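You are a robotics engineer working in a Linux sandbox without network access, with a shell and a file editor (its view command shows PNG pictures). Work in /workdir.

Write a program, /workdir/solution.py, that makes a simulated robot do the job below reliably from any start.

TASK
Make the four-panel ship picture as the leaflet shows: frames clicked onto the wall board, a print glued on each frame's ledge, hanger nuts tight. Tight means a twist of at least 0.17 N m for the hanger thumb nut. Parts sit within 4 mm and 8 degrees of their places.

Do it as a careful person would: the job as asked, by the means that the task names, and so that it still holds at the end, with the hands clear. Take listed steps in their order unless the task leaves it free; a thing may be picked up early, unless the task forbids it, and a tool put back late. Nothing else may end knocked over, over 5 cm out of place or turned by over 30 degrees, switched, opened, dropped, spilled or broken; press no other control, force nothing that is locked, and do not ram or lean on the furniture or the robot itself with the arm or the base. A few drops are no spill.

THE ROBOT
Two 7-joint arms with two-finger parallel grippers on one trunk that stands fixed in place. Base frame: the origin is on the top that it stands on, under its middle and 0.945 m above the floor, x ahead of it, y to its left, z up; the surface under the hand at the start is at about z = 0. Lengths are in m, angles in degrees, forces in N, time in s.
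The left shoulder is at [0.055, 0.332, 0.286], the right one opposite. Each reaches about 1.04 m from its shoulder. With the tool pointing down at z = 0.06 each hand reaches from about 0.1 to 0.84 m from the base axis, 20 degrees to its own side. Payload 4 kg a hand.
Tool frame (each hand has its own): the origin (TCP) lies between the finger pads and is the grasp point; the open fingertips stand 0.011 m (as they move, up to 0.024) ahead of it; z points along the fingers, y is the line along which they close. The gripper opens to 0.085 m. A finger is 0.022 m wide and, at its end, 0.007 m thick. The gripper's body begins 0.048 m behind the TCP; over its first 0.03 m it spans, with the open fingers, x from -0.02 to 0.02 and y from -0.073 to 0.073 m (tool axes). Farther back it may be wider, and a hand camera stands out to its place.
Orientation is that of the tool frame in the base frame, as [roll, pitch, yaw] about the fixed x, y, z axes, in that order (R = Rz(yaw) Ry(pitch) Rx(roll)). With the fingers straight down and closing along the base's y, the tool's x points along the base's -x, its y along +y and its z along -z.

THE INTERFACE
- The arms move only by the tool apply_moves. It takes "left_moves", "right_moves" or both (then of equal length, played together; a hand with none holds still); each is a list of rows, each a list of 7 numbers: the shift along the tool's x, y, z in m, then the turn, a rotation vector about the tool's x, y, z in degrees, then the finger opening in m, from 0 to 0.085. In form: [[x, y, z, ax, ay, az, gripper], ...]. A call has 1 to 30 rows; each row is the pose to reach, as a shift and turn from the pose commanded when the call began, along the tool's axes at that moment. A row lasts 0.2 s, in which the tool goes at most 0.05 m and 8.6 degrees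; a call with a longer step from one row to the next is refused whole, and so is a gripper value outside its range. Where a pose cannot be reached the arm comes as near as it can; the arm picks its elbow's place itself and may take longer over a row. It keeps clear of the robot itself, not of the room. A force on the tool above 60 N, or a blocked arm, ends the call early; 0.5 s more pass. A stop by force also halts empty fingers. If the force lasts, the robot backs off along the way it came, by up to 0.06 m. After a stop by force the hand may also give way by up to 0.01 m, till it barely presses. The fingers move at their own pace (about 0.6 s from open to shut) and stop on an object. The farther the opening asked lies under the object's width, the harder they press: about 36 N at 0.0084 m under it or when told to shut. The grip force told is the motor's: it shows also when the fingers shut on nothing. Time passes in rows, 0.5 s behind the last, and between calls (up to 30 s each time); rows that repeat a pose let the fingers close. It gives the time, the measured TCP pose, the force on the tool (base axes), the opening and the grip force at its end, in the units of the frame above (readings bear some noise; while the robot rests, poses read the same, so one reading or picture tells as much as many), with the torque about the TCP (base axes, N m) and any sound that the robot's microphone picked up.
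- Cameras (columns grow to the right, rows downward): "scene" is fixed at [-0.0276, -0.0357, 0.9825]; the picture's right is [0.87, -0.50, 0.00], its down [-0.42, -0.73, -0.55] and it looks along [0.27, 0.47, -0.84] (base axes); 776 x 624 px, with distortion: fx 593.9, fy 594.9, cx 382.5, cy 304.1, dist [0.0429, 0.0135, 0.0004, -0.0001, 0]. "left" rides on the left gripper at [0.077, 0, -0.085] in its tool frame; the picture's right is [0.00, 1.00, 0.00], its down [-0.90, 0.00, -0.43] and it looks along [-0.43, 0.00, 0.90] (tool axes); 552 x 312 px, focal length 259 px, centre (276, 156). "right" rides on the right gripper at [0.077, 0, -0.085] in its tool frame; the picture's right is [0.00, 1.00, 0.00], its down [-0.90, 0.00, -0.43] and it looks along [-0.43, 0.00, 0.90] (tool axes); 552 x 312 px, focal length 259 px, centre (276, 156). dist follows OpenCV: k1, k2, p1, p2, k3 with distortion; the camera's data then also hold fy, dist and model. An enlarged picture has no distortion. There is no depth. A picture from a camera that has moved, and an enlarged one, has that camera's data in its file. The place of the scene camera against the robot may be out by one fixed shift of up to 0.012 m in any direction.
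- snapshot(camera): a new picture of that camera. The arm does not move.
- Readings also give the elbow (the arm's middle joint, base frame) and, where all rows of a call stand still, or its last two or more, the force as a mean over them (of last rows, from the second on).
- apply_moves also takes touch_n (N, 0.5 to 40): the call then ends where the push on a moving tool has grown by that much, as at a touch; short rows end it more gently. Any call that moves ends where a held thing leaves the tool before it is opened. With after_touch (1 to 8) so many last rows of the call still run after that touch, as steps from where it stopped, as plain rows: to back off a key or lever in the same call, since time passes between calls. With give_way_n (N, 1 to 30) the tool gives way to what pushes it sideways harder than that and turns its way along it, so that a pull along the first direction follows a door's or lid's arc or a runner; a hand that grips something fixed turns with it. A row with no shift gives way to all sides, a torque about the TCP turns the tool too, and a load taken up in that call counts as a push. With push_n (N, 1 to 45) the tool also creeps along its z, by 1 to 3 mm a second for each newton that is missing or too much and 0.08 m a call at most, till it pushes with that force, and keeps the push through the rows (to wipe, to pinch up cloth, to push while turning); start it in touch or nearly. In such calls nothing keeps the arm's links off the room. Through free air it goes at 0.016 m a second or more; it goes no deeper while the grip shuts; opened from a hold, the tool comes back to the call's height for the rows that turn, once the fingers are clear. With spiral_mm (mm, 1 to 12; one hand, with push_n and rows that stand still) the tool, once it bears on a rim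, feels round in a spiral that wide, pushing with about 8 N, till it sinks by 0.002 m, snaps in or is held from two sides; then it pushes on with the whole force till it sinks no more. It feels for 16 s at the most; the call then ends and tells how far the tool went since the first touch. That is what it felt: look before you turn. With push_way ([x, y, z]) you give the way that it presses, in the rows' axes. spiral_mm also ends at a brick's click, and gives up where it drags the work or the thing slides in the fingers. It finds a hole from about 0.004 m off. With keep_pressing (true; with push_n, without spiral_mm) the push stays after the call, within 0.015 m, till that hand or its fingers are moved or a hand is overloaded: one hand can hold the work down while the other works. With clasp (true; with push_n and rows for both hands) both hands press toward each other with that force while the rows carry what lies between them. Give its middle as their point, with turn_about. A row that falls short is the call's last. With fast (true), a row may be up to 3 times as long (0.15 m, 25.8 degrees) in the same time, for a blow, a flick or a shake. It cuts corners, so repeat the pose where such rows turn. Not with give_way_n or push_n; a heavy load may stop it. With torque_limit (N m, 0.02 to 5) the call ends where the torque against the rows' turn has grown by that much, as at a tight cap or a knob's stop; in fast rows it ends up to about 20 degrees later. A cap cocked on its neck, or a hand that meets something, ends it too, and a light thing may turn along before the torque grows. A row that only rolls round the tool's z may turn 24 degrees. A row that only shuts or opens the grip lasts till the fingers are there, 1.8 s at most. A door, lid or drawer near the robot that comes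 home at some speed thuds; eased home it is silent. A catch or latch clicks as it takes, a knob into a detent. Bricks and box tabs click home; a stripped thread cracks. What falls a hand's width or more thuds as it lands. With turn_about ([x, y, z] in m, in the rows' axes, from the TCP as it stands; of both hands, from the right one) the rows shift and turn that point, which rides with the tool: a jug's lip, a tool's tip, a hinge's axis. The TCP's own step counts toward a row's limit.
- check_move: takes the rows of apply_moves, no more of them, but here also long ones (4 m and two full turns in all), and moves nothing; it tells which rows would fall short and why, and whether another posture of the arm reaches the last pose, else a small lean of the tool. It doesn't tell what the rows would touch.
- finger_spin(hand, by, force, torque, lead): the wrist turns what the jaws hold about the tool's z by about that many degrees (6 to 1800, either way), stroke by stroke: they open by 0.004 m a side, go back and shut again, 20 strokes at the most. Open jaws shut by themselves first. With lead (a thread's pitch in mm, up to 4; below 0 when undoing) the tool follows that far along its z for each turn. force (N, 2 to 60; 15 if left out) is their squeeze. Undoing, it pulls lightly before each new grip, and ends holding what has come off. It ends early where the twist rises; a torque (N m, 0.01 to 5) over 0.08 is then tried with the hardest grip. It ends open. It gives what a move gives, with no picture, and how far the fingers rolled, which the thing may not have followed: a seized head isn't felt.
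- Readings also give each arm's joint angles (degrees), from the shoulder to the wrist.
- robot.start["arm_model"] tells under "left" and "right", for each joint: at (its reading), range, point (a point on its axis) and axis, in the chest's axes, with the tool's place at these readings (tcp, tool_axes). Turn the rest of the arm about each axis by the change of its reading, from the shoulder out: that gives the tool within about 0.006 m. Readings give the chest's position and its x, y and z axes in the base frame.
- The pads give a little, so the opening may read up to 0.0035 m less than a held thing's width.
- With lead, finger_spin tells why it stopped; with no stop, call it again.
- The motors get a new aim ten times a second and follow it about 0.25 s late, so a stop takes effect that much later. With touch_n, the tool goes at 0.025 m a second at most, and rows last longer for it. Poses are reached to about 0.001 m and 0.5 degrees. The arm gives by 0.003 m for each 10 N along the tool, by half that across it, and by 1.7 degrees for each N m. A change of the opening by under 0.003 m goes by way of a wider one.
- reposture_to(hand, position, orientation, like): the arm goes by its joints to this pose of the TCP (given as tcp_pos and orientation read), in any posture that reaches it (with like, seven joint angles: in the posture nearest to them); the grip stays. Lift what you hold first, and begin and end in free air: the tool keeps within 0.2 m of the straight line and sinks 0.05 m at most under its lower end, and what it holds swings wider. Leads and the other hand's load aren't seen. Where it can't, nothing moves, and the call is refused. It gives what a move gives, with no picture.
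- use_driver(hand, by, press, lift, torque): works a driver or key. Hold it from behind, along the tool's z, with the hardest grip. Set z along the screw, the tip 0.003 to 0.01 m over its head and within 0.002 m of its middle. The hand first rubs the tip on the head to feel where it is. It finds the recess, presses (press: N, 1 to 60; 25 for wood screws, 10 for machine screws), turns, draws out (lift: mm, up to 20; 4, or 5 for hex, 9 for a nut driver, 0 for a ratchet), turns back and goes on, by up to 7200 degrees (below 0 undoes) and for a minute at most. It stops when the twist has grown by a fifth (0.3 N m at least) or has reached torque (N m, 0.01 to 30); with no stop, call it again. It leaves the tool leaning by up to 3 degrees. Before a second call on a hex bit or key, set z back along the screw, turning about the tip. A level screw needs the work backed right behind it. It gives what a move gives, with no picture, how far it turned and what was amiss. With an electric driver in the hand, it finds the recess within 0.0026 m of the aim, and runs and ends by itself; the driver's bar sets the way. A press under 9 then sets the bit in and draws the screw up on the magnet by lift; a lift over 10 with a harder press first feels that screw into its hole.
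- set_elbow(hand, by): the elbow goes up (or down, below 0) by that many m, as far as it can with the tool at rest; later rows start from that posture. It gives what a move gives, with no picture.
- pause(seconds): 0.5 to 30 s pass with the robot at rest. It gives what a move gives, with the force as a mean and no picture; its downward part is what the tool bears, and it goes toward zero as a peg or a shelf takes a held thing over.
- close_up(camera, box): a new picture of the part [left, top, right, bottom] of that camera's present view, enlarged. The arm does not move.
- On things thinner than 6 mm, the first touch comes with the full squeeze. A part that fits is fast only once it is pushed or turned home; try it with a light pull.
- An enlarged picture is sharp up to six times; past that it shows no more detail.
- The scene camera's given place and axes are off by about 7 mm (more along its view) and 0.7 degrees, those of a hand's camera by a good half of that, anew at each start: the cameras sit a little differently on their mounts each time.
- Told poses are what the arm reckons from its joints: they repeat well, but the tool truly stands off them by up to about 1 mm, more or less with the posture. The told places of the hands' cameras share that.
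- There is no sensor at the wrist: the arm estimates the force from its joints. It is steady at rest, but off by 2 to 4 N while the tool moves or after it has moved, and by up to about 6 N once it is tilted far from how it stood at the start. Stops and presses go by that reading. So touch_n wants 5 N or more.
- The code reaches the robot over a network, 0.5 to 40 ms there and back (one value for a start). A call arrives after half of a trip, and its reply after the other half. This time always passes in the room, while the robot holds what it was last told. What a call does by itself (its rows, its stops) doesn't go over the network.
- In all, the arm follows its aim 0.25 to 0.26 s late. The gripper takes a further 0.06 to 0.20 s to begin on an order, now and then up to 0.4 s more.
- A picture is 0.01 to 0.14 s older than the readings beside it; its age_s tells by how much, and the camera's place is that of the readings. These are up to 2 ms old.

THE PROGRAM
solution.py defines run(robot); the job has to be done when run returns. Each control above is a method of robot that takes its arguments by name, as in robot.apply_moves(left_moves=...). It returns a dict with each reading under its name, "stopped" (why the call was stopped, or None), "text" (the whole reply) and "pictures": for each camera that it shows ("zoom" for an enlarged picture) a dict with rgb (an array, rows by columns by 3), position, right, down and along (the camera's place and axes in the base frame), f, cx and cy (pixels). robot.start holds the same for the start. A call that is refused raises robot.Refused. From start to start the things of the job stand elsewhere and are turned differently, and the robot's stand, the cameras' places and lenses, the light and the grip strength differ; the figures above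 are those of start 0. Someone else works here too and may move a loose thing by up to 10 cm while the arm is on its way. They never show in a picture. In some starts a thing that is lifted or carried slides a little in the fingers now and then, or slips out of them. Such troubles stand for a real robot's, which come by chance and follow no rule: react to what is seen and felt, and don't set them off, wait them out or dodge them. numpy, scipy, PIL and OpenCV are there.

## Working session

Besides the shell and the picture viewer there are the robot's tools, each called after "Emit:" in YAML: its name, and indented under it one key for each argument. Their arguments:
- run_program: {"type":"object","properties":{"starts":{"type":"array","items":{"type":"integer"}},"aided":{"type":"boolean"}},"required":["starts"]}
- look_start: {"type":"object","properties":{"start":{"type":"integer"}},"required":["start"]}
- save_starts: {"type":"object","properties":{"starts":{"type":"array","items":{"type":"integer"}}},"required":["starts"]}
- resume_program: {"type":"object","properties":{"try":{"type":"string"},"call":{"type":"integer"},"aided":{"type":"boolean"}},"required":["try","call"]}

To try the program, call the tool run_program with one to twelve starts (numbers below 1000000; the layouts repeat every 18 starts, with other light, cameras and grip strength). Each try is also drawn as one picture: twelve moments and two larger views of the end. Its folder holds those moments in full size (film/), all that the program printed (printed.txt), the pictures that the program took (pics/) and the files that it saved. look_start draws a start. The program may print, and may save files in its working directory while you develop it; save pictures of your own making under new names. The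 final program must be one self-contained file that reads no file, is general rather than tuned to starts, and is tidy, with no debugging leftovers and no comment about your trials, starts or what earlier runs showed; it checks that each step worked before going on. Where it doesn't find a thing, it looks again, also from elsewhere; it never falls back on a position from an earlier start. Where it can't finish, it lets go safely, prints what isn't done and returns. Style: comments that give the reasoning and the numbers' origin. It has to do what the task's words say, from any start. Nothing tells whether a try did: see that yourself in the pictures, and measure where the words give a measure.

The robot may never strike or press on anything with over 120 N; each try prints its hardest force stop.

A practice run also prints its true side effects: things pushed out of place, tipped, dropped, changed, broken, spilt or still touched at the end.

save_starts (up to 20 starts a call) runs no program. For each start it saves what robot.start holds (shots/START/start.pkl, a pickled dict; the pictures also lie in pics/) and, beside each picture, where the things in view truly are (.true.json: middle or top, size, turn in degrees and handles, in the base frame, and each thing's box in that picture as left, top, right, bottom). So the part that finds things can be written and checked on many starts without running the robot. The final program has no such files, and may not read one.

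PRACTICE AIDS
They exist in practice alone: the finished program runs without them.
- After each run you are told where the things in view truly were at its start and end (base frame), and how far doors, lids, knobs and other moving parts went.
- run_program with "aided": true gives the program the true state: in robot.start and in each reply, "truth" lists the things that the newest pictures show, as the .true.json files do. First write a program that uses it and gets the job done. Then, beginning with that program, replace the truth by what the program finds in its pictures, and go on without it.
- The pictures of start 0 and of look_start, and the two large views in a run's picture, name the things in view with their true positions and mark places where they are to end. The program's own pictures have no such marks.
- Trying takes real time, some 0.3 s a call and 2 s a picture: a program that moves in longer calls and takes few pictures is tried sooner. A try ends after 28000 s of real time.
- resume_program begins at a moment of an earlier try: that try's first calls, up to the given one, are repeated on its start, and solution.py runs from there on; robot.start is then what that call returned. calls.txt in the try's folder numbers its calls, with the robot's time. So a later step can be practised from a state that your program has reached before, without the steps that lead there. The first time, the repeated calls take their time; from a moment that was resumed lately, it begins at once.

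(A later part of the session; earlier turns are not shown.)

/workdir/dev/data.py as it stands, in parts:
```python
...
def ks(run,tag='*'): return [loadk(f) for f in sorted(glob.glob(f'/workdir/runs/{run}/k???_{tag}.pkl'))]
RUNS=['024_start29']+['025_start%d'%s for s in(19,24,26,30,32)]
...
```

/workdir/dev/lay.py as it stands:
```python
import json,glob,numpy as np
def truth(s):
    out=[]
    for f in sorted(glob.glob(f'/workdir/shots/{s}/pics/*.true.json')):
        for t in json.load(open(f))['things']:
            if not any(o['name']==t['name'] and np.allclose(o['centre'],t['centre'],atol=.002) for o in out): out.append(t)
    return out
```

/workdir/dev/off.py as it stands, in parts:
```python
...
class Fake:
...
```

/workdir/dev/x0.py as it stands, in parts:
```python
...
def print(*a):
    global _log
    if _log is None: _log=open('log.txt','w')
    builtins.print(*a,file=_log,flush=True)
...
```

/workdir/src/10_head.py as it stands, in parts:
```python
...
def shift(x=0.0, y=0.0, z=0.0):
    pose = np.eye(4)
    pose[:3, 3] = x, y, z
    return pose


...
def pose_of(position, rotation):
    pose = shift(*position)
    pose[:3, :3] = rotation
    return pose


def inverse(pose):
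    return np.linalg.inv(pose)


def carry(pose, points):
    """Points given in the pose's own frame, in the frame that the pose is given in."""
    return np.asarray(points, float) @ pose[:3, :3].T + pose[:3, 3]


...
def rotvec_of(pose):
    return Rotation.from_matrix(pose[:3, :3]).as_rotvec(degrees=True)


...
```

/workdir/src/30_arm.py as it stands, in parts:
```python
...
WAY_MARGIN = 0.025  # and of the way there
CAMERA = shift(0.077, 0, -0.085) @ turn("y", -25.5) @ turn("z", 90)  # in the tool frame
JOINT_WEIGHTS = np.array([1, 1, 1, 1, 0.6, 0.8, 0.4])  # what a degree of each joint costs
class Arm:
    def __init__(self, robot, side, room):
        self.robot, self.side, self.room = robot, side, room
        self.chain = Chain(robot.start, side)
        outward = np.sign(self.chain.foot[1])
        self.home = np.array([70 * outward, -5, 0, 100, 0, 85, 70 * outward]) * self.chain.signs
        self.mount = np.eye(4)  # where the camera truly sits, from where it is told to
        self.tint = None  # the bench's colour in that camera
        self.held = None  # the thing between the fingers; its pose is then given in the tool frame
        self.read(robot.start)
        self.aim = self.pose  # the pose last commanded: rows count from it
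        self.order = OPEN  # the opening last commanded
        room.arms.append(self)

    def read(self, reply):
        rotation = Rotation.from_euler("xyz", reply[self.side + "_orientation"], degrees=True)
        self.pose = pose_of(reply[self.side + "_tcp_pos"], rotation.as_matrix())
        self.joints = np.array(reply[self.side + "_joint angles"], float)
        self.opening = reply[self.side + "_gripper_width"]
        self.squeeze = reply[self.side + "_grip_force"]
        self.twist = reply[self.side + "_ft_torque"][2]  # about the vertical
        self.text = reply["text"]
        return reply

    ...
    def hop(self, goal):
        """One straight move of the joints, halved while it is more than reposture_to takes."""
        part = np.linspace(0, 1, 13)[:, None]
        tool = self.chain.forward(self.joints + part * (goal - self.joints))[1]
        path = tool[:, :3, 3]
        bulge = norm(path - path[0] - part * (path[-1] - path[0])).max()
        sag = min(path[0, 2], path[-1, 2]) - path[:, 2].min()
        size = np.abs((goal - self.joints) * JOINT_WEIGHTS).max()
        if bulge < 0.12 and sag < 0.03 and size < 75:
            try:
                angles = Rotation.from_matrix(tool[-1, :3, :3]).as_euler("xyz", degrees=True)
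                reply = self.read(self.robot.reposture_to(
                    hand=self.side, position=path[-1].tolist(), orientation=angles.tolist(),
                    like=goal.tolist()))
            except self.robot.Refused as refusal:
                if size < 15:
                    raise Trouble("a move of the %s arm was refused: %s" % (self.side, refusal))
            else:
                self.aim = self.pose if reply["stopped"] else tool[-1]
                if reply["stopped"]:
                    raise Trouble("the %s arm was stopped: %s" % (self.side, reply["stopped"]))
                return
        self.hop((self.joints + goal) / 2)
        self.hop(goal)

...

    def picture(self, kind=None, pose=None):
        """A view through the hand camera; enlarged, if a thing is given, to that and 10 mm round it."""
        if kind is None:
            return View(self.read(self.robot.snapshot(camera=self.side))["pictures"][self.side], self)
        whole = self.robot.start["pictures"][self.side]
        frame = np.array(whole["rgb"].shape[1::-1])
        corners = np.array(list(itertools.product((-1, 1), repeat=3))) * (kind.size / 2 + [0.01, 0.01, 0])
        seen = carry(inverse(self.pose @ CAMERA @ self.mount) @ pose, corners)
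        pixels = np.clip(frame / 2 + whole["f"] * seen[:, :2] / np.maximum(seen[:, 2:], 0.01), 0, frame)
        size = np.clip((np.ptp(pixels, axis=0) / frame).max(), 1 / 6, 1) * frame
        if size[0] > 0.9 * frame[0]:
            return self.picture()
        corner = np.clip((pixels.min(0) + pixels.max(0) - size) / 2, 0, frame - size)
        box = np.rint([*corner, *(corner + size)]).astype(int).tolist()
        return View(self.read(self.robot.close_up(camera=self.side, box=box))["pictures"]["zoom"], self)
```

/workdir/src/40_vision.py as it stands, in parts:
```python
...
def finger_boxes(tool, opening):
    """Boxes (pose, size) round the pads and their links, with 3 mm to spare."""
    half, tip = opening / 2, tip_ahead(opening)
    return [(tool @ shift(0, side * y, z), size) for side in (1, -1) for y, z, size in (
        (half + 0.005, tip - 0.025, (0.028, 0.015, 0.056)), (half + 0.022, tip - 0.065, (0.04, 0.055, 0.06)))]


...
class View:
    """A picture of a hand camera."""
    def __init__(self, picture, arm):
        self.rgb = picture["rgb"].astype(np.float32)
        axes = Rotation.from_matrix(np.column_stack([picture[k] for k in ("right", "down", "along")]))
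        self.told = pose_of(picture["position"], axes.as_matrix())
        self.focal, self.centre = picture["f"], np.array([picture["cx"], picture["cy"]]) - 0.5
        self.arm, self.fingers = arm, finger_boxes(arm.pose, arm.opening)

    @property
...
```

```bash
cd /workdir; cat dev/dbg.py dev/e7.py dev/mk.sh dev/off.py dev/data.py dev/xl.py dev/lg.sh dev/last.sh
```

```text
# ================= development only
import builtins, time, pickle, json, os
_log=None
def log(*a):
    global _log
    if _log is None: _log=open('log.txt','w')
    builtins.print(*a,file=_log,flush=True)
np.set_printoptions(precision=4,suppress=True,linewidth=200)
class Spy:
    def __init__(s,robot): s.r=robot; s.start=robot.start; s.Refused=robot.Refused; s.n=0; s.last=robot.start; s.truth=robot.start.get('truth'); s.t0=time.time(); s.alltruth={}
    def __getattr__(s,name):
        f=getattr(s.r,name)
        def g(**kw):
            t=time.time()
            try: r=f(**kw)
            except s.Refused as e: log('   REFUSED',name,str(e)[:200]); raise
            s.n+=1; s.last=r
            if r.get('truth'):
                s.truth=r['truth']
                for u in s.truth: s.alltruth[u['name'],tuple(np.round(u['centre'][:2],2))]=u
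            if name in('snapshot','close_up'): log(f'  #{s.n} {name} {kw.get("camera")}'); return r
            h=kw.get('hand') or ('right' if 'right_moves' in kw else 'left')
            o={k:v for k,v in kw.items() if k not in('hand','position','orientation','like','left_moves','right_moves')}
            rows=kw.get(h+'_moves'); what=f'{len(rows)}r{np.round(np.array(rows[-1])*[1e3,1e3,1e3,1,1,1,1e3],1).tolist()}' if rows else ''
            if 'like' in kw: what='dq=%.0f'%np.abs(np.array(kw['like'])-r[h+'_joint angles']).max()
            extra=[l[:260] for l in r['text'].split('\n') if l and not l.startswith(('left_','right_','chest','time_s','left joints allow','right joints allow'))]
            log(f"  #{s.n} {h[0]} t={r['time_s']:.0f} {name[:6]} {what} {o or ''} p={np.round(np.array(r[h+'_tcp_pos'])*1e3,1).tolist()} f={r[h+'_ft_force']} w={r[h+'_gripper_width']*1e3:.1f} gf={r[h+'_grip_force']} q={np.round(r[h+'_joint angles']).astype(int).tolist()} {extra or ''}")
            return r
        return g
def truths(robot,name): return [t for t in robot.truth if name in t['name']]
def tr(robot,name): log('   TRUTH',[(t['name'],t['centre'],t.get('yaw'),t.get('tilt')) for t in truths(robot,name)])
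def tpose(t): return flat(*t['centre'],t['yaw'])
def resumed(robot,s):
    if 'arm_model' not in robot.start:
        st=pickle.load(open(f'/workdir/shots/{s}/start.pkl','rb'))
        robot.start={**robot.pause(seconds=.5),'arm_model':st['arm_model'],'truth':robot.start.get('truth')}
def keep(arm,pic,tag):
    arm.robot.k=getattr(arm.robot,'__dict__').get('k',0)+1
    d={k:v for k,v in pic.items() if k!='rgb'}; d['png']=cv2.imencode('.png',pic['rgb'])[1]
    pickle.dump(dict(pic=d,tool=arm.pose,opening=arm.opening,side=arm.side,truth=arm.robot.truth,tag=tag),open('k%03d_%s.pkl'%(arm.robot.k,tag),'wb'))

_picture=Arm.picture; _vn=[0]
def _pic(self,kind=None,pose=None):
    v=_picture(self,kind,pose)
    if not hasattr(v,'n'):
        r=self.robot.last; p=list(r['pictures'].values())[0]; v.n=self.robot.n
        d={k:x for k,x in p.items() if k!='rgb'}; d['png']=cv2.imencode('.png',p['rgb'])[1]
        pickle.dump(dict(pic=d,tool=self.pose,opening=self.opening,side=self.side,truth=r.get('truth'),tag='v',mount=self.mount,tint=self.tint,kind=kind and kind.name,pose=pose),open('k%04d_v.pkl'%v.n,'wb'))
    return v
Arm.picture=_pic
def cmp(robot,t):
    c=[u for u in robot.alltruth.values() if 'size' in u and (t.name.split()[-1] in u['name'])and('rest' in u['name'])==('rest' in t.name) and (t.kind is not PRINT or u['name']==t.name)]
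    if not c: return f'{t.name} ? {t.pose[:3,3]}'
    u=min(c,key=lambda u:norm(np.array(u['centre'][:2])-t.pose[:2,3]))
    return f"{t.name}: d={np.round((t.pose[:3,3]-u['centre'])*1e3,1).tolist()} yaw {wrap(yaw_of(t.pose)-u['yaw'],360 if t.kind is PRINT else t.kind.period):.1f} tilt {tilt_of(t.pose):.0f}/{u['tilt']}"
def run(robot):
  try:
    robot=Spy(robot); room=Room(); L,R=[Arm(robot,h,room) for h in('left','right')]; S=Scout(room)
    S.survey(robot.start['pictures']['scene'])
    log('leaflet',room.leaflet[:2,3],yaw_of(room.leaflet),[(u['centre'][0]-.0965,u['centre'][1],u['yaw']+90) for u in robot.alltruth.values() if 'ship' in u['name']])
    for a in room.arms: log('mount',a.side,a.mount[:3,3]*1e3,rotvec_of(a.mount))
    for t in room.things:
        if t.kind is not PRINT_REST: log(cmp(robot,t))
    for t in room.things:
        if t.kind in(HANGER,NUT,BOTTLE): S.seek(t); log('seek',cmp(robot,t))
  except Exception as e: import traceback; log(traceback.format_exc())
#!/bin/bash
# mk.sh experiment.py : infrastructure + debugging + experiment -> solution.py
cd /workdir; cat src/[0-9]*.py dev/dbg.py "$@" > solution.py; python3 -c "import ast;ast.parse(open('solution.py').read())"
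# offline helpers: exec the src pieces
import sys,glob,pickle,json,time; sys.path[:0]=['/workdir/dev']
for f in sorted(glob.glob('/workdir/src/[0-9]*.py')): exec(compile(open(f).read(),f,'exec'))
import lay
np.set_printoptions(precision=4,suppress=True,linewidth=200)
class Fake:
    class Refused(Exception): pass
    def __init__(s,n): s.start=pickle.load(open(f'/workdir/shots/{n}/start.pkl','rb'))
def tpose(t): return flat(*t['centre'],t['yaw'])
exec(open('/workdir/dev/off.py').read())
def loadk(f):
    d=pickle.load(open(f,'rb')); d['pic']['rgb']=cv2.imdecode(d['pic'].pop('png'),1); return d
def ks(run,tag='*'): return [loadk(f) for f in sorted(glob.glob(f'/workdir/runs/{run}/k???_{tag}.pkl'))]
RUNS=['024_start29']+['025_start%d'%s for s in(19,24,26,30,32)]
def show(ims,out='/workdir/v/m.png',cols=3,w=None):
    ims=[np.dstack([i]*3) if i.ndim==2 else i for i in ims]; ims=[np.clip(i,0,255).astype(np.uint8) for i in ims]
    if w: ims=[cv2.resize(i,(w,int(i.shape[0]*w/i.shape[1])),interpolation=cv2.INTER_AREA if w<i.shape[1] else cv2.INTER_CUBIC) for i in ims]
    h=max(i.shape[0] for i in ims); W=max(i.shape[1] for i in ims); ims=[np.pad(i,((0,h-i.shape[0]),(0,W-i.shape[1]),(0,0))) for i in ims]
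    while len(ims)%cols: ims.append(np.zeros_like(ims[0]))
    cv2.imwrite(out,np.vstack([np.hstack(ims[i:i+cols]) for i in range(0,len(ims),cols)])[:,:,::-1])
class FA:
    def __init__(s,room): s.room=room; s.mount=np.eye(4); s.tint=np.ones(3)
def views(run,tag='*',arms=None):
    room=Room(); arms=arms or {h:FA(room) for h in('left','right')}; out=[]
    for k in ks(run,tag):
        a=arms[k['side']]; a.pose=k['tool']; a.opening=k['opening']; v=View(k['pic'],a); v.k=k; out.append(v)
    return out
KIND={'wall board':BOARD,'small box frame':FRAME,'brass wall hanger':HANGER,'hanger thumb nut':NUT,'small glue bottle':BOTTLE,'hanger rest':HANGER_REST,**{n+' print':PRINT for n in('bow','rock','wave','stern')}}
def things(run):
    out=[]
    for t in pickle.load(open(f'/workdir/runs/{run}/truth.pkl','rb')):
        if t['name'] in KIND:
            k=KIND[t['name']]; p=tpose(t)
            if k is BOARD: p[2,3]=.007
            if k is PRINT: p[2,3]=.0205
            if k is BOTTLE: p[2,3]=.0625
            if k is HANGER_REST: p=p@turn('z',90)
            th=Thing(k,p); th.name=t['name']; th.t=t; out.append(th)
    return out
def draw(v,kind,pose,im=None,sc=1,col=(0,255,0)):
    if im is None: im=cv2.resize(v.rgb,None,fx=sc,fy=sc,interpolation=cv2.INTER_CUBIC).clip(0,255).astype(np.uint8)
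    P=carry(pose,kind.points); ok=v.edges(kind,pose,())
    for u in (v.pixels(P[ok])+.5)*sc-.5: cv2.circle(im,tuple(np.int32(u*16)),12,col,-1,cv2.LINE_AA,4)
    return im
def setup(robot,s=0):
    resumed(robot,s); robot=Spy(robot); room=Room(); L,R=[Arm(robot,h,room) for h in('left','right')]
    room.leaflet=flat(.445,.5,0,0); return robot,room,L,R
def side(az,dip,roll=0): return turn('z',az)@turn('y',90+dip)@turn('z',180+roll)
def goto(a,seqs,opening=None,skip=(),extra=0):
    c,q=a.postures(seqs,a.opening if opening is None else opening,NO_LOAD,skip); c=c+extra; i=c.argmin()
    if not np.isfinite(c[i]): raise Trouble('no posture')
    a.travel(q[i]); return np.array(seqs[i]),i
def bottle_balls(G): return np.array([[*carry(inverse(G),[0,0,z]),r] for z,r in((.018,.026),(.045,.022),(.07,.022),(.095,.013),(.12,.006))])
def handover(A,B,Ga):
    Hs=[shift(x,y,z)@turn('z',az)@turn('y',90+dep)@turn('z',roll) for x in(.3,.38) for y in(-.05,.05) for z in(.28,.36) for az in(-120,-90,-60) for dep in(0,25) for roll in(-40,0,40)]
    ca,qa=A.postures([[H@Ga@shift(z=-.13),H@Ga] [::-1] for H in Hs],.06,skip=[B])
    Gs=[flat(0,0,.012,r) for r in(90,-90)]
    cb,qb=B.postures([[H@G@shift(z=-.13),H@G] for H in Hs for G in Gs],.06,skip=[A])
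    k=(cb+np.repeat(ca,2)).argmin(); log('handover',k,cb[k],ca[k//2],Hs[k//2][:3,2:].T)
    return Hs[k//2],Gs[k%2],qa[k//2],qb[k]
FRAMES=[(0.228,0.851,-123),(0.495,0.797,-86),(0.379,0.996,-2)]
def dabs(L,F,pts,z=.017):
    S,i=goto(L,[[F@shift(0,0,z+h)@turn('z',r)@turn('y',t)@shift(z=.113)@DOWN for h in(.07,0)] for r in range(0,360,45) for t in(0,15,-15)],extra=np.tile([0,5,5],8))
    G=inverse(F@shift(0,0,z+.07))@S[0]
    for u,v in pts:
        L.line(F@shift(u,v,z+.012)@G); L.line(shift(z=-.02)@L.aim,step=.003,touch_n=5); L.rise(.014)
    L.rise(.06); L.robot.snapshot(camera='left')
def layp(L,P,F,press,depth=.004,g=.054):
    G=shift(z=.0025-depth+tip_ahead(.058))@turn("z",90)@DOWN
    S,i=goto(L,[[shift(z=h)@P@turn('z',r)@G for h in(.08,0)] for r in(0,180)])
    L.line(S[1],.07,rest=1); L.grip(g); L.rise(.01,step=.003); tr2(L,"print"); L.rise(.07); L.load=box_balls(inverse(G),(.058,.133,.005))
    S,i=goto(L,[[shift(z=h)@F@shift(z=.0245)@turn('z',r)@G for h in(.07,0)] for r in(0,180)])
    L.line(shift(z=.006)@S[1],rest=1); tr2(L,'print')
    L.line(shift(z=-.006)@S[1],step=.002,touch_n=5); tr2(L,'print')
    L.grip(.064); L.load=NO_LOAD; L.rise(.03); tr2(L,'print')
    if press:
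        L.line(opening=.03); L.line(shift(z=-.04)@L.aim,step=.004,touch_n=5); L.line(rest=10,push_n=press); L.rise(.04); tr2(L,'print')
    L.rise(.04)
def tr2(a,name):
    a.robot.snapshot(camera=a.side); log('   TRUTH',[(t['name'],t['centre'],t.get('yaw'),t.get('tilt')) for t in truths(a.robot,name) if norm(np.array(t['centre'])-a.pose[:3,3])<.1])
def invert(L,F):
    G=shift(z=.0236)@turn('z',90)@DOWN
    S,i=goto(L,[[shift(z=h)@F@turn('z',r)@G for h in(.08,0)] for r in(0,180)]); q0=L.joints
    L.line(S[1],.085,rest=1); L.grip(0); L.rise(.08); L.load=box_balls(inverse(G)@shift(z=.011),(.073,.148,.022))
    q=L.joints.copy(); q[1:7]=[-10,0,70,0,-45,q[6]]; L.travel(q); log('tool z',L.pose[:3,2]); L.line(rest=4); tr2(L,'print'); tr2(L,'frame')
    L.travel(q0); tr2(L,'print');L.line(shift(z=.001)@S[1]); L.grip(.085); L.load=NO_LOAD; L.rise(.08)
#!/bin/bash
d=$(ls -d /workdir/runs/* | tail -1); cat $d/log.txt | grep -v "repost dq=.  p.*\] $\|snapshot\|close_up" | sed 's/ q=\[[^]]*\]//; s/the force on the tool changed by as much.*/TOUCH/; s/stopped in row/row/; s/apply_ //; s/-0\.0,/0,/g; s/ 0\.0,/ 0,/g' | cut -c1-${1:-200} | tail -n ${2:-70}
#!/bin/bash
d=$(ls -d /workdir/runs/* | tail -1); echo $d; cut -c1-${1:-330} $d/log.txt | tail -n ${2:-60}
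```

```bash
cd /workdir; python3 - <<'E'
import pickle,numpy as np
exec(open('dev/off.py').read())
for s in (0,3,5):
    st=Fake(s).start
    for side in('left','right'):
        p=st['pictures'][side]
        told=pose_of(p['position'],np.column_stack([p[k] for k in('right','down','along')]))
        R=Rotation.from_euler('xyz',st[side+'_orientation'],degrees=True).as_matrix()
        c=inverse(pose_of(st[side+'_tcp_pos'],R))@told
        print(s,side,c[:3,3],rotvec_of(inverse(CAMERA)@c),p['f'],p['rgb'].shape)
print({k:v for k,v in p.items() if k!='rgb'})
E
cat runs/026*/log.txt | tail -8
```

```text
0 left [ 0.0773  0.     -0.0848] [-0.0042 -0.0166  0.0115] 259.2 (312, 552, 3)
0 right [ 0.0763  0.0008 -0.0844] [ 0.0267  0.0038 -0.0405] 259.2 (312, 552, 3)
3 left [ 0.0767  0.0005 -0.0843] [ 0.0906 -0.0041  0.0054] 259.2 (312, 552, 3)
3 right [ 0.0761 -0.0006 -0.0841] [0.0445 0.056  0.0455] 259.2 (312, 552, 3)
5 left [ 0.0771  0.0004 -0.0842] [ 0.0418 -0.0373 -0.0001] 259.2 (312, 552, 3)
5 right [ 0.0758  0.0001 -0.0843] [ 0.0753  0.0071 -0.0414] 259.2 (312, 552, 3)
{'position': array([0.299 , 0.0327, 0.3529]), 'right': array([ 0.0011,  1.    , -0.0002]), 'down': array([ 0.9031, -0.0008,  0.4293]), 'along': array([ 0.4293, -0.0006, -0.9031]), 'f': 259.2, 'cx': 276.0, 'cy': 156.0, 'age_s': 0.021}
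  File "solution.py", line 535, in picture
    return View(self.read(self.robot.snapshot(camera=self.side))["pictures"][self.side], self)
                ~~~~~~~~~^^^^^^^^^^^^^^^^^^^^^^^^^^^^^^^^^^^^^^^
  File "solution.py", line 381, in read
    rotation = Rotation.from_euler("xyz", reply[self.side + "_orientation"], degrees=True)
                                          ~~~~~^^^^^^^^^^^^^^^^^^^^^^^^^^^^
KeyError: 'left_orientation'
```

```bash
cd /workdir; python3 - <<'E'
exec(open('dev/data.py').read())
for run in RUNS[:2]:
  for k in ks(run)[:24]:
    p=k['pic']
    told=pose_of(p['position'],np.column_stack([p[a] for a in('right','down','along')]))
    c=inverse(k['tool'])@told
    print(run,k['side'],k['tag'],np.round(c[:3,3]*1e3,1),np.round(rotvec_of(inverse(CAMERA)@c),2),np.round((told[:3,3]-(k['tool']@CAMERA)[:3,3])*1e3,1),k['tool'][:3,3])
E
```

```text
024_start29 right survey [ 77.7   0.3 -84.1] [-0.02  0.05  0.  ] [-0.3 -0.9 -0.7] [ 0.27   -0.4983  0.3972]
024_start29 right survey [ 77.5   0.2 -84.1] [-0.01  0.01 -0.02] [-0.2 -0.7 -0.7] [ 0.2694 -0.1988  0.3972]
024_start29 left survey [ 76.6  -0.7 -84.4] [-0.02  0.02 -0.07] [ 0.7  0.2 -0.7] [0.2693 0.1014 0.3978]
024_start29 left survey [ 76.7   0.6 -84.1] [ 0.02 -0.06 -0.06] [ 0.6 -0.  -0.9] [0.2693 0.2983 0.397 ]
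024_start29 left survey [ 77.1   0.3 -84.4] [ 0.   -0.02  0.01] [ 0.3  0.3 -0.5] [0.2704 0.5984 0.3969]
024_start29 left survey [ 76.9   0.5 -84.1] [ 0.03 -0.05 -0.06] [ 0.5  0.1 -0.9] [0.2701 0.898  0.3981]
024_start29 left board [ 77.    0.3 -84.2] [ 0.06 -0.01 -0.08] [ 0.3  0.  -0.8] [0.222  0.5366 0.2964]
024_start29 left board [ 76.    0.2 -84.6] [ 0.1   0.   -0.02] [ 0.8  0.2 -0.6] [0.2735 0.515  0.1627]
024_start29 left board [ 76.6   0.3 -84.3] [ 0.06  0.03 -0.05] [ 0.5 -0.2 -0.7] [0.2113 0.5342 0.2962]
024_start29 left board [ 76.5  -0.1 -84.3] [ 0.02  0.02 -0.  ] [ 0.3 -0.1 -0.8] [0.2735 0.5145 0.1625]
024_start29 left frame [ 76.3  -0.3 -84.4] [ 0.09 -0.   -0.09] [ 0.7 -0.3 -0.6] [0.2618 0.9796 0.1377]
024_start29 left frameZ [ 76.3  -0.3 -84.4] [ 0.09 -0.   -0.09] [ 0.7 -0.3 -0.6] [0.2618 0.9796 0.1377]
024_start29 left frame [ 76.6   0.3 -84.4] [ 0.06 -0.09 -0.1 ] [ 0.4 -0.  -0.7] [0.2679 0.9352 0.1282]
024_start29 left frameZ [ 76.6   0.3 -84.4] [ 0.06 -0.09 -0.1 ] [ 0.4 -0.  -0.7] [0.2679 0.9352 0.1282]
024_start29 left frame [ 76.8   0.1 -84.4] [ 0.05 -0.02 -0.02] [ 0.2 -0.1 -0.6] [0.255  0.8002 0.1378]
024_start29 left frameZ [ 76.8   0.1 -84.4] [ 0.05 -0.02 -0.02] [ 0.2 -0.1 -0.6] [0.255  0.8002 0.1378]
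024_start29 left frame [ 76.7   0.5 -84.2] [ 0.02 -0.07  0.01] [ 0.5 -0.2 -0.9] [0.2281 0.7638 0.1282]
024_start29 left frameZ [ 76.7   0.5 -84.1] [ 0.02 -0.07  0.01] [ 0.5 -0.2 -1. ] [0.2281 0.7638 0.1282]
024_start29 left hanger [ 76.7   0.7 -84.3] [ 0.04 -0.04 -0.01] [ 0.7 -0.3 -0.7] [0.2247 0.7113 0.1349]
024_start29 left hangerZ [ 76.7   0.7 -84.3] [ 0.04 -0.04 -0.01] [ 0.7 -0.3 -0.7] [0.2247 0.7113 0.1349]
024_start29 left hanger [ 76.6   0.3 -84.5] [ 0.03 -0.01 -0.08] [ 0.3  0.1 -0.6] [0.2688 0.7046 0.1251]
024_start29 left hangerZ [ 76.6   0.3 -84.5] [ 0.03 -0.01 -0.08] [ 0.3  0.1 -0.6] [0.2688 0.7046 0.1251]
024_start29 left hanger [ 76.3  -0.  -84.4] [ 0.08  0.02 -0.03] [ 0.7 -0.  -0.6] [0.2014 0.673  0.129 ]
024_start29 left hangerZ [ 76.3  -0.  -84.4] [ 0.08  0.02 -0.03] [ 0.7 -0.  -0.6] [0.2014 0.673  0.129 ]
025_start19 right survey [ 76.9   1.  -84. ] [ 0.15 -0.01 -0.01] [-1.  -0.1 -1. ] [ 0.2701 -0.4982  0.3972]
025_start19 right survey [ 77.2   0.7 -84.2] [ 0.13 -0.   -0.12] [-0.7 -0.4 -0.7] [ 0.2696 -0.1979  0.3972]
025_start19 left survey [ 77.1  -0.5 -84.3] [ 0.11 -0.04 -0.02] [ 0.5 -0.3 -0.7] [0.27   0.1013 0.3974]
025_start19 left survey [ 76.4   0.5 -84.5] [-0.11  0.07 -0.05] [ 0.5 -0.5 -0.7] [0.2697 0.2978 0.3976]
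025_start19 left survey [ 76.7   0.5 -84.3] [-0.13  0.07 -0.05] [ 0.5 -0.1 -0.8] [0.2699 0.5978 0.3973]
025_start19 left survey [ 76.7   0.5 -84.1] [-0.11  0.03 -0.05] [ 0.5 -0.1 -1. ] [0.27   0.8981 0.3974]
025_start19 left board [ 76.9   0.3 -84.3] [-0.03  0.1  -0.03] [ 0.2 -0.3 -0.7] [0.3251 0.4738 0.2967]
025_start19 left board [ 76.3  -0.4 -84.2] [-0.07 -0.06 -0.04] [ 0.3 -0.5 -1. ] [0.3587 0.4451 0.1631]
025_start19 left board [ 76.4   0.2 -84.4] [-0.12  0.02 -0.1 ] [ 0.4 -0.5 -0.6] [0.3036 0.4802 0.296 ]
025_start19 left board [ 76.   -0.1 -84.2] [-0.01 -0.1  -0.04] [ 0.7 -0.3 -1.1] [0.3587 0.4453 0.1627]
025_start19 left frame [ 76.8  -0.8 -84.2] [ 0.07 -0.02 -0.04] [ 0.7 -0.4 -0.8] [0.1958 0.9456 0.1377]
025_start19 left frameZ [ 76.8  -0.8 -84.2] [ 0.07 -0.02 -0.04] [ 0.7 -0.4 -0.8] [0.1958 0.9456 0.1377]
025_start19 left frame [ 76.2   0.1 -84.2] [ 0.02 -0.09 -0.15] [ 0.6 -0.1 -1. ] [0.2319 0.9186 0.1284]
025_start19 left frameZ [ 76.1   0.1 -84.1] [ 0.02 -0.09 -0.15] [ 0.6 -0.1 -1.1] [0.2319 0.9186 0.1284]
025_start19 left frame [ 76.5  -0.6 -84.3] [-0.05 -0.12 -0.11] [ 0.5 -0.6 -0.7] [0.2995 0.7668 0.1373]
025_start19 left frameZ [ 76.5  -0.6 -84.3] [-0.05 -0.12 -0.11] [ 0.5 -0.6 -0.7] [0.2995 0.7668 0.1373]
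025_start19 left frame [ 76.2   0.2 -84.4] [-0.08 -0.02 -0.04] [ 0.5 -0.4 -0.8] [0.3057 0.722  0.128 ]
025_start19 left frameZ [ 76.2   0.2 -84.4] [-0.08 -0.02 -0.04] [ 0.5 -0.4 -0.8] [0.3057 0.722  0.128 ]
025_start19 left hanger [ 76.6  -0.4 -84.1] [ 0.02 -0.04 -0.08] [ 0.4 -0.4 -0.9] [0.0887 0.732  0.1291]
025_start19 left hangerZ [ 76.6  -0.4 -84.1] [ 0.02 -0.04 -0.08] [ 0.4 -0.4 -0.9] [0.0887 0.732  0.1291]
025_start19 left hanger [ 76.6   0.2 -84.6] [-0.1  -0.04 -0.05] [ 0.3 -0.2 -0.5] [0.095  0.6869 0.1188]
025_start19 left hangerZ [ 76.6   0.2 -84.6] [-0.1  -0.04 -0.05] [ 0.3 -0.2 -0.5] [0.095  0.6869 0.1188]
025_start19 left hanger [ 76.2   0.3 -84.4] [-0.07  0.08 -0.01] [ 0.3 -0.8 -0.6] [0.3471 0.6713 0.1388]
025_start19 left hangerZ [ 76.2   0.3 -84.4] [-0.06  0.08 -0.01] [ 0.3 -0.8 -0.6] [0.3471 0.6713 0.1388]
```

```bash
cd /workdir; python3 - <<'E'
import re
s=open('src/30_arm.py').read()
s=s.replace("CAMERA = shift(0.077, 0, -0.085) @","CAMERA = shift(0.077, 0, -0.0844) @")
s=s.replace("""        self.held = None  # the thing between the fingers; its pose is then given in the tool frame
""","""        self.held = None  # the thing between the fingers; its pose is then given in the tool frame
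        self.bias = np.zeros(3)  # from the TCP as it is read to where the camera's told place has it
""")
s=s.replace("""pose_of(reply[self.side + "_tcp_pos"], rotation.as_matrix())""","""pose_of(reply[self.side + "_tcp_pos"] + self.bias, rotation.as_matrix())""")
s=s.replace("hand=self.side, position=path[-1].tolist(), orientation=angles.tolist(),\n                    like=goal.tolist()))","hand=self.side, position=(path[-1] - self.bias).tolist(),\n                    orientation=angles.tolist(), like=goal.tolist()))")
i=s.index("    def picture(")
s=s[:i]+'''    def picture(self, kind=None, pose=None):
        """A view through the hand camera; enlarged, if a thing is given, to that and 10 mm round it."""
        whole = self.robot.start["pictures"][self.side]
        size = frame = np.array(whole["rgb"].shape[1::-1])
        if kind is not None:
            corners = np.array(list(itertools.product((-1, 1), repeat=3))) * (kind.size / 2 + [0.01, 0.01, 0])
            seen = carry(inverse(self.pose @ CAMERA @ self.mount) @ pose, corners)
            pixels = np.clip(frame / 2 + whole["f"] * seen[:, :2] / np.maximum(seen[:, 2:], 0.01), 0, frame)
            size = np.clip((np.ptp(pixels, axis=0) / frame).max(), 1 / 6, 1) * frame
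        if size[0] > 0.9 * frame[0]:
            view = View(self.robot.snapshot(camera=self.side)["pictures"][self.side], self)
        else:
            corner = np.clip((pixels.min(0) + pixels.max(0) - size) / 2, 0, frame - size)
            box = np.rint([*corner, *(corner + size)]).astype(int).tolist()
            view = View(self.robot.close_up(camera=self.side, box=box)["pictures"]["zoom"], self)
        self.bias += 0.25 * (view.tool - self.pose)[:3, 3]
        self.pose = view.tool
        return view
'''
open('src/30_arm.py','w').write(s)
s=open('src/40_vision.py').read()
s=s.replace("        self.arm, self.fingers = arm, finger_boxes(arm.pose, arm.opening)\n","        self.arm, self.tool = arm, self.told @ inverse(CAMERA)\n        self.fingers = finger_boxes(self.tool, arm.opening)\n")
open('src/40_vision.py','w').write(s)
E
dev/mk.sh dev/e7.py
```

```text
(no output)
```

View /workdir/v/lay0.png

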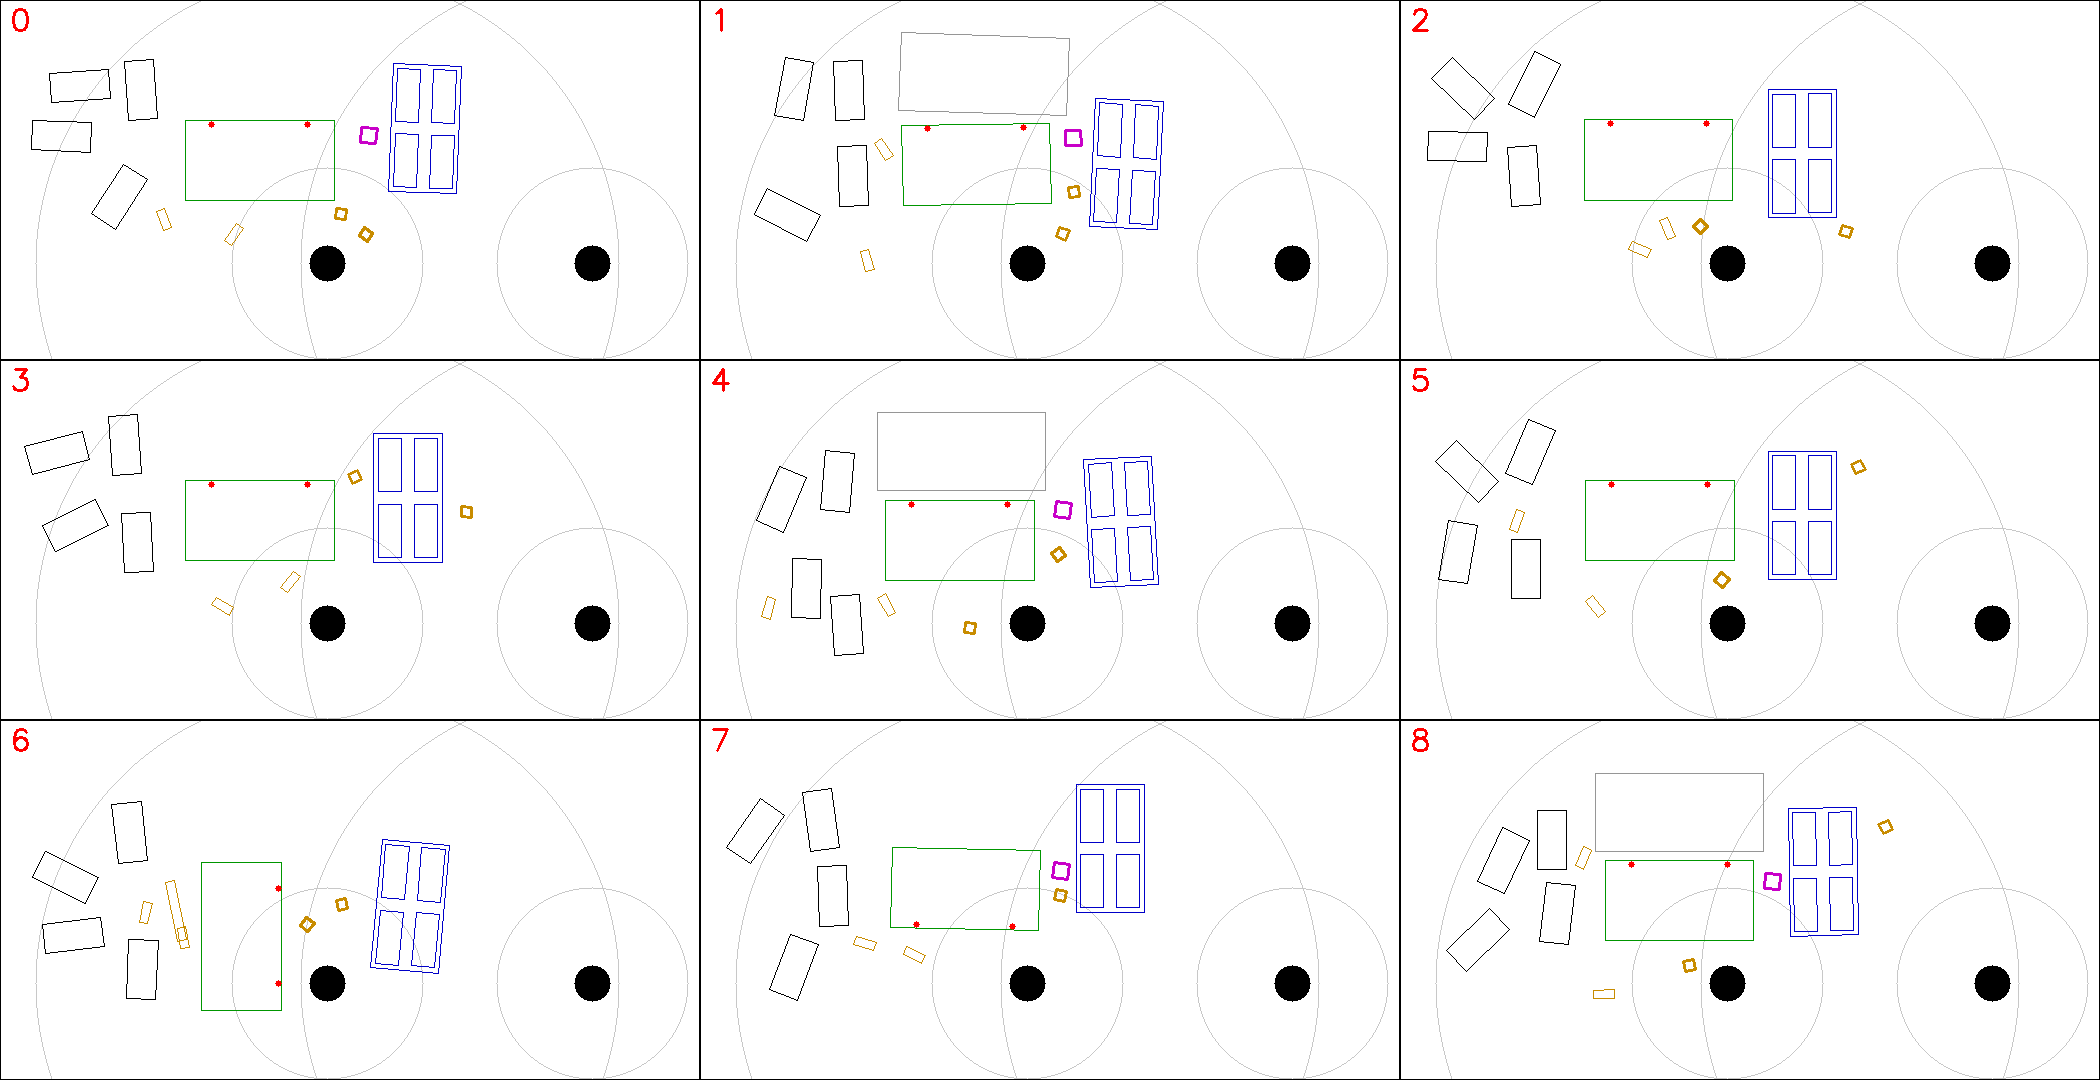

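View /workdir/v/lay1.png

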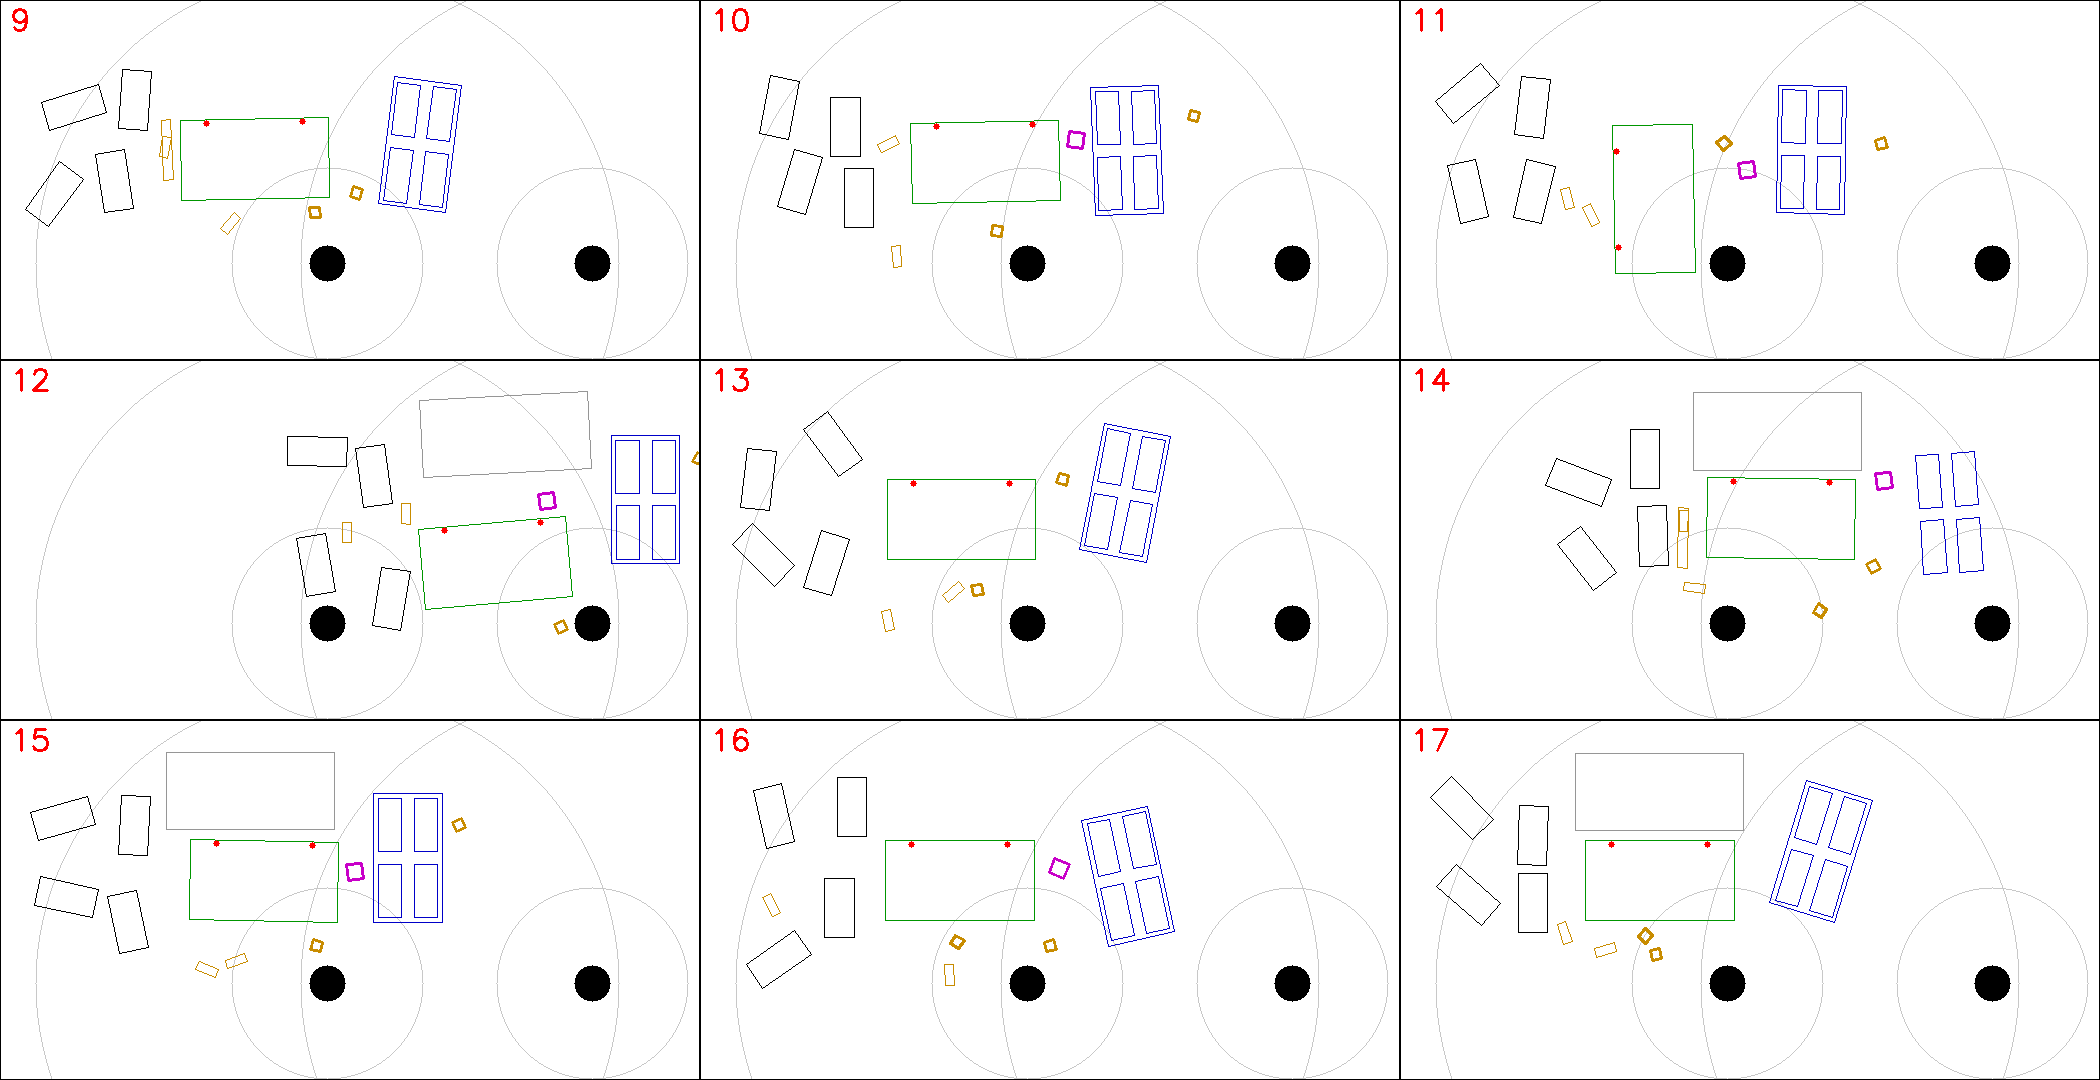

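Emit:
run_program:
  starts: [36]
  aided: true

```text
start 36: the program ran to its end; ended at 164 s after 56 calls; force stops 0; side effects: none; picture: runs/027_start36/film.png
truly, at the start (base frame, m): wall board middle [0.318, 0.5, 0.015], turned -90.0 degrees; rock print middle [0.482, 0.13, 0.021], turned -92.0 degrees; bow print middle [0.318, 0.135, 0.021], turned -92.0 degrees; stern print middle [0.479, 0.04, 0.021], turned -92.0 degrees; wave print middle [0.315, 0.045, 0.021], turned -92.0 degrees; brass wall hanger middle [0.133, 0.565, 0.002], turned 54.0 degrees; brass wall hanger middle [0.171, 0.74, 0.002], turned -70.0 degrees; small box frame middle [0.228, 0.851, 0.011], turned -123.0 degrees; small box frame middle [0.379, 0.996, 0.011], turned -2.0 degrees; small box frame middle [0.495, 0.797, 0.011], turned -86.0 degrees; small box frame middle [0.505, 0.951, 0.011], turned 4.0 degrees; hanger thumb nut middle [0.134, 0.235, 0.007], turned -34.0 degrees; hanger thumb nut middle [0.186, 0.298, 0.007], turned 174.0 degrees; ship picture leaflet middle [0.533, 0.455, 0.133], turned -90.0 degrees; print rest middle [0.398, 0.087, 0.009], turned -92.0 degrees; small glue bottle middle [0.381, 0.228, 0.063], turned -95.0 degrees
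truly, at the end (base frame, m): wall board middle [0.318, 0.5, 0.015], turned -90.0 degrees; rock print middle [0.482, 0.13, 0.021], turned -92.0 degrees; bow print middle [0.318, 0.135, 0.021], turned -92.0 degrees; brass wall hanger middle [0.133, 0.565, 0.002], turned 54.0 degrees; brass wall hanger middle [0.171, 0.74, 0.002], turned -70.0 degrees; small box frame middle [0.228, 0.851, 0.011], turned -123.0 degrees; small box frame middle [0.379, 0.996, 0.011], turned -2.0 degrees; small box frame middle [0.495, 0.797, 0.011], turned -86.0 degrees; small box frame middle [0.505, 0.951, 0.011], turned 4.0 degrees; hanger thumb nut middle [0.134, 0.235, 0.007], turned -34.0 degrees; hanger thumb nut middle [0.186, 0.298, 0.007], turned 174.0 degrees; small glue bottle middle [0.381, 0.228, 0.063], turned -95.0 degrees; print rest middle [0.398, 0.087, 0.009], turned -92.0 degrees; ship picture leaflet middle [0.533, 0.455, 0.133], turned -90.0 degrees; hanger rest middle [0.32, 0.732, 0.005], turned 0.0 degrees; long walnut moulding middle [0.365, -0.139, 0.011], turned 0.0 degrees
truly, parts that move: second turn button turns from 0 (shut) to 110 (open) degrees: 0 at the start, 0 to 0 on the way, 0 at the end; first turn button turns from 0 (shut) to 110 (open) degrees: 0 at the start, 0 to 0 on the way, 0 at the end; fourth turn button turns from 0 (shut) to 110 (open) degrees: 0 at the start, 0 to 0 on the way, 0 at the end; sixth turn button turns from 0 (shut) to 110 (open) degrees: 0 at the start, 0 to 0 on the way, 0 at the end; third turn button turns from 0 (shut) to 110 (open) degrees: 0 at the start, 0 to 0 on the way, 0 at the end; fifth turn button turns from 0 (shut) to 110 (open) degrees: 0 at the start, 0 to 0 on the way, 0 at the end
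```

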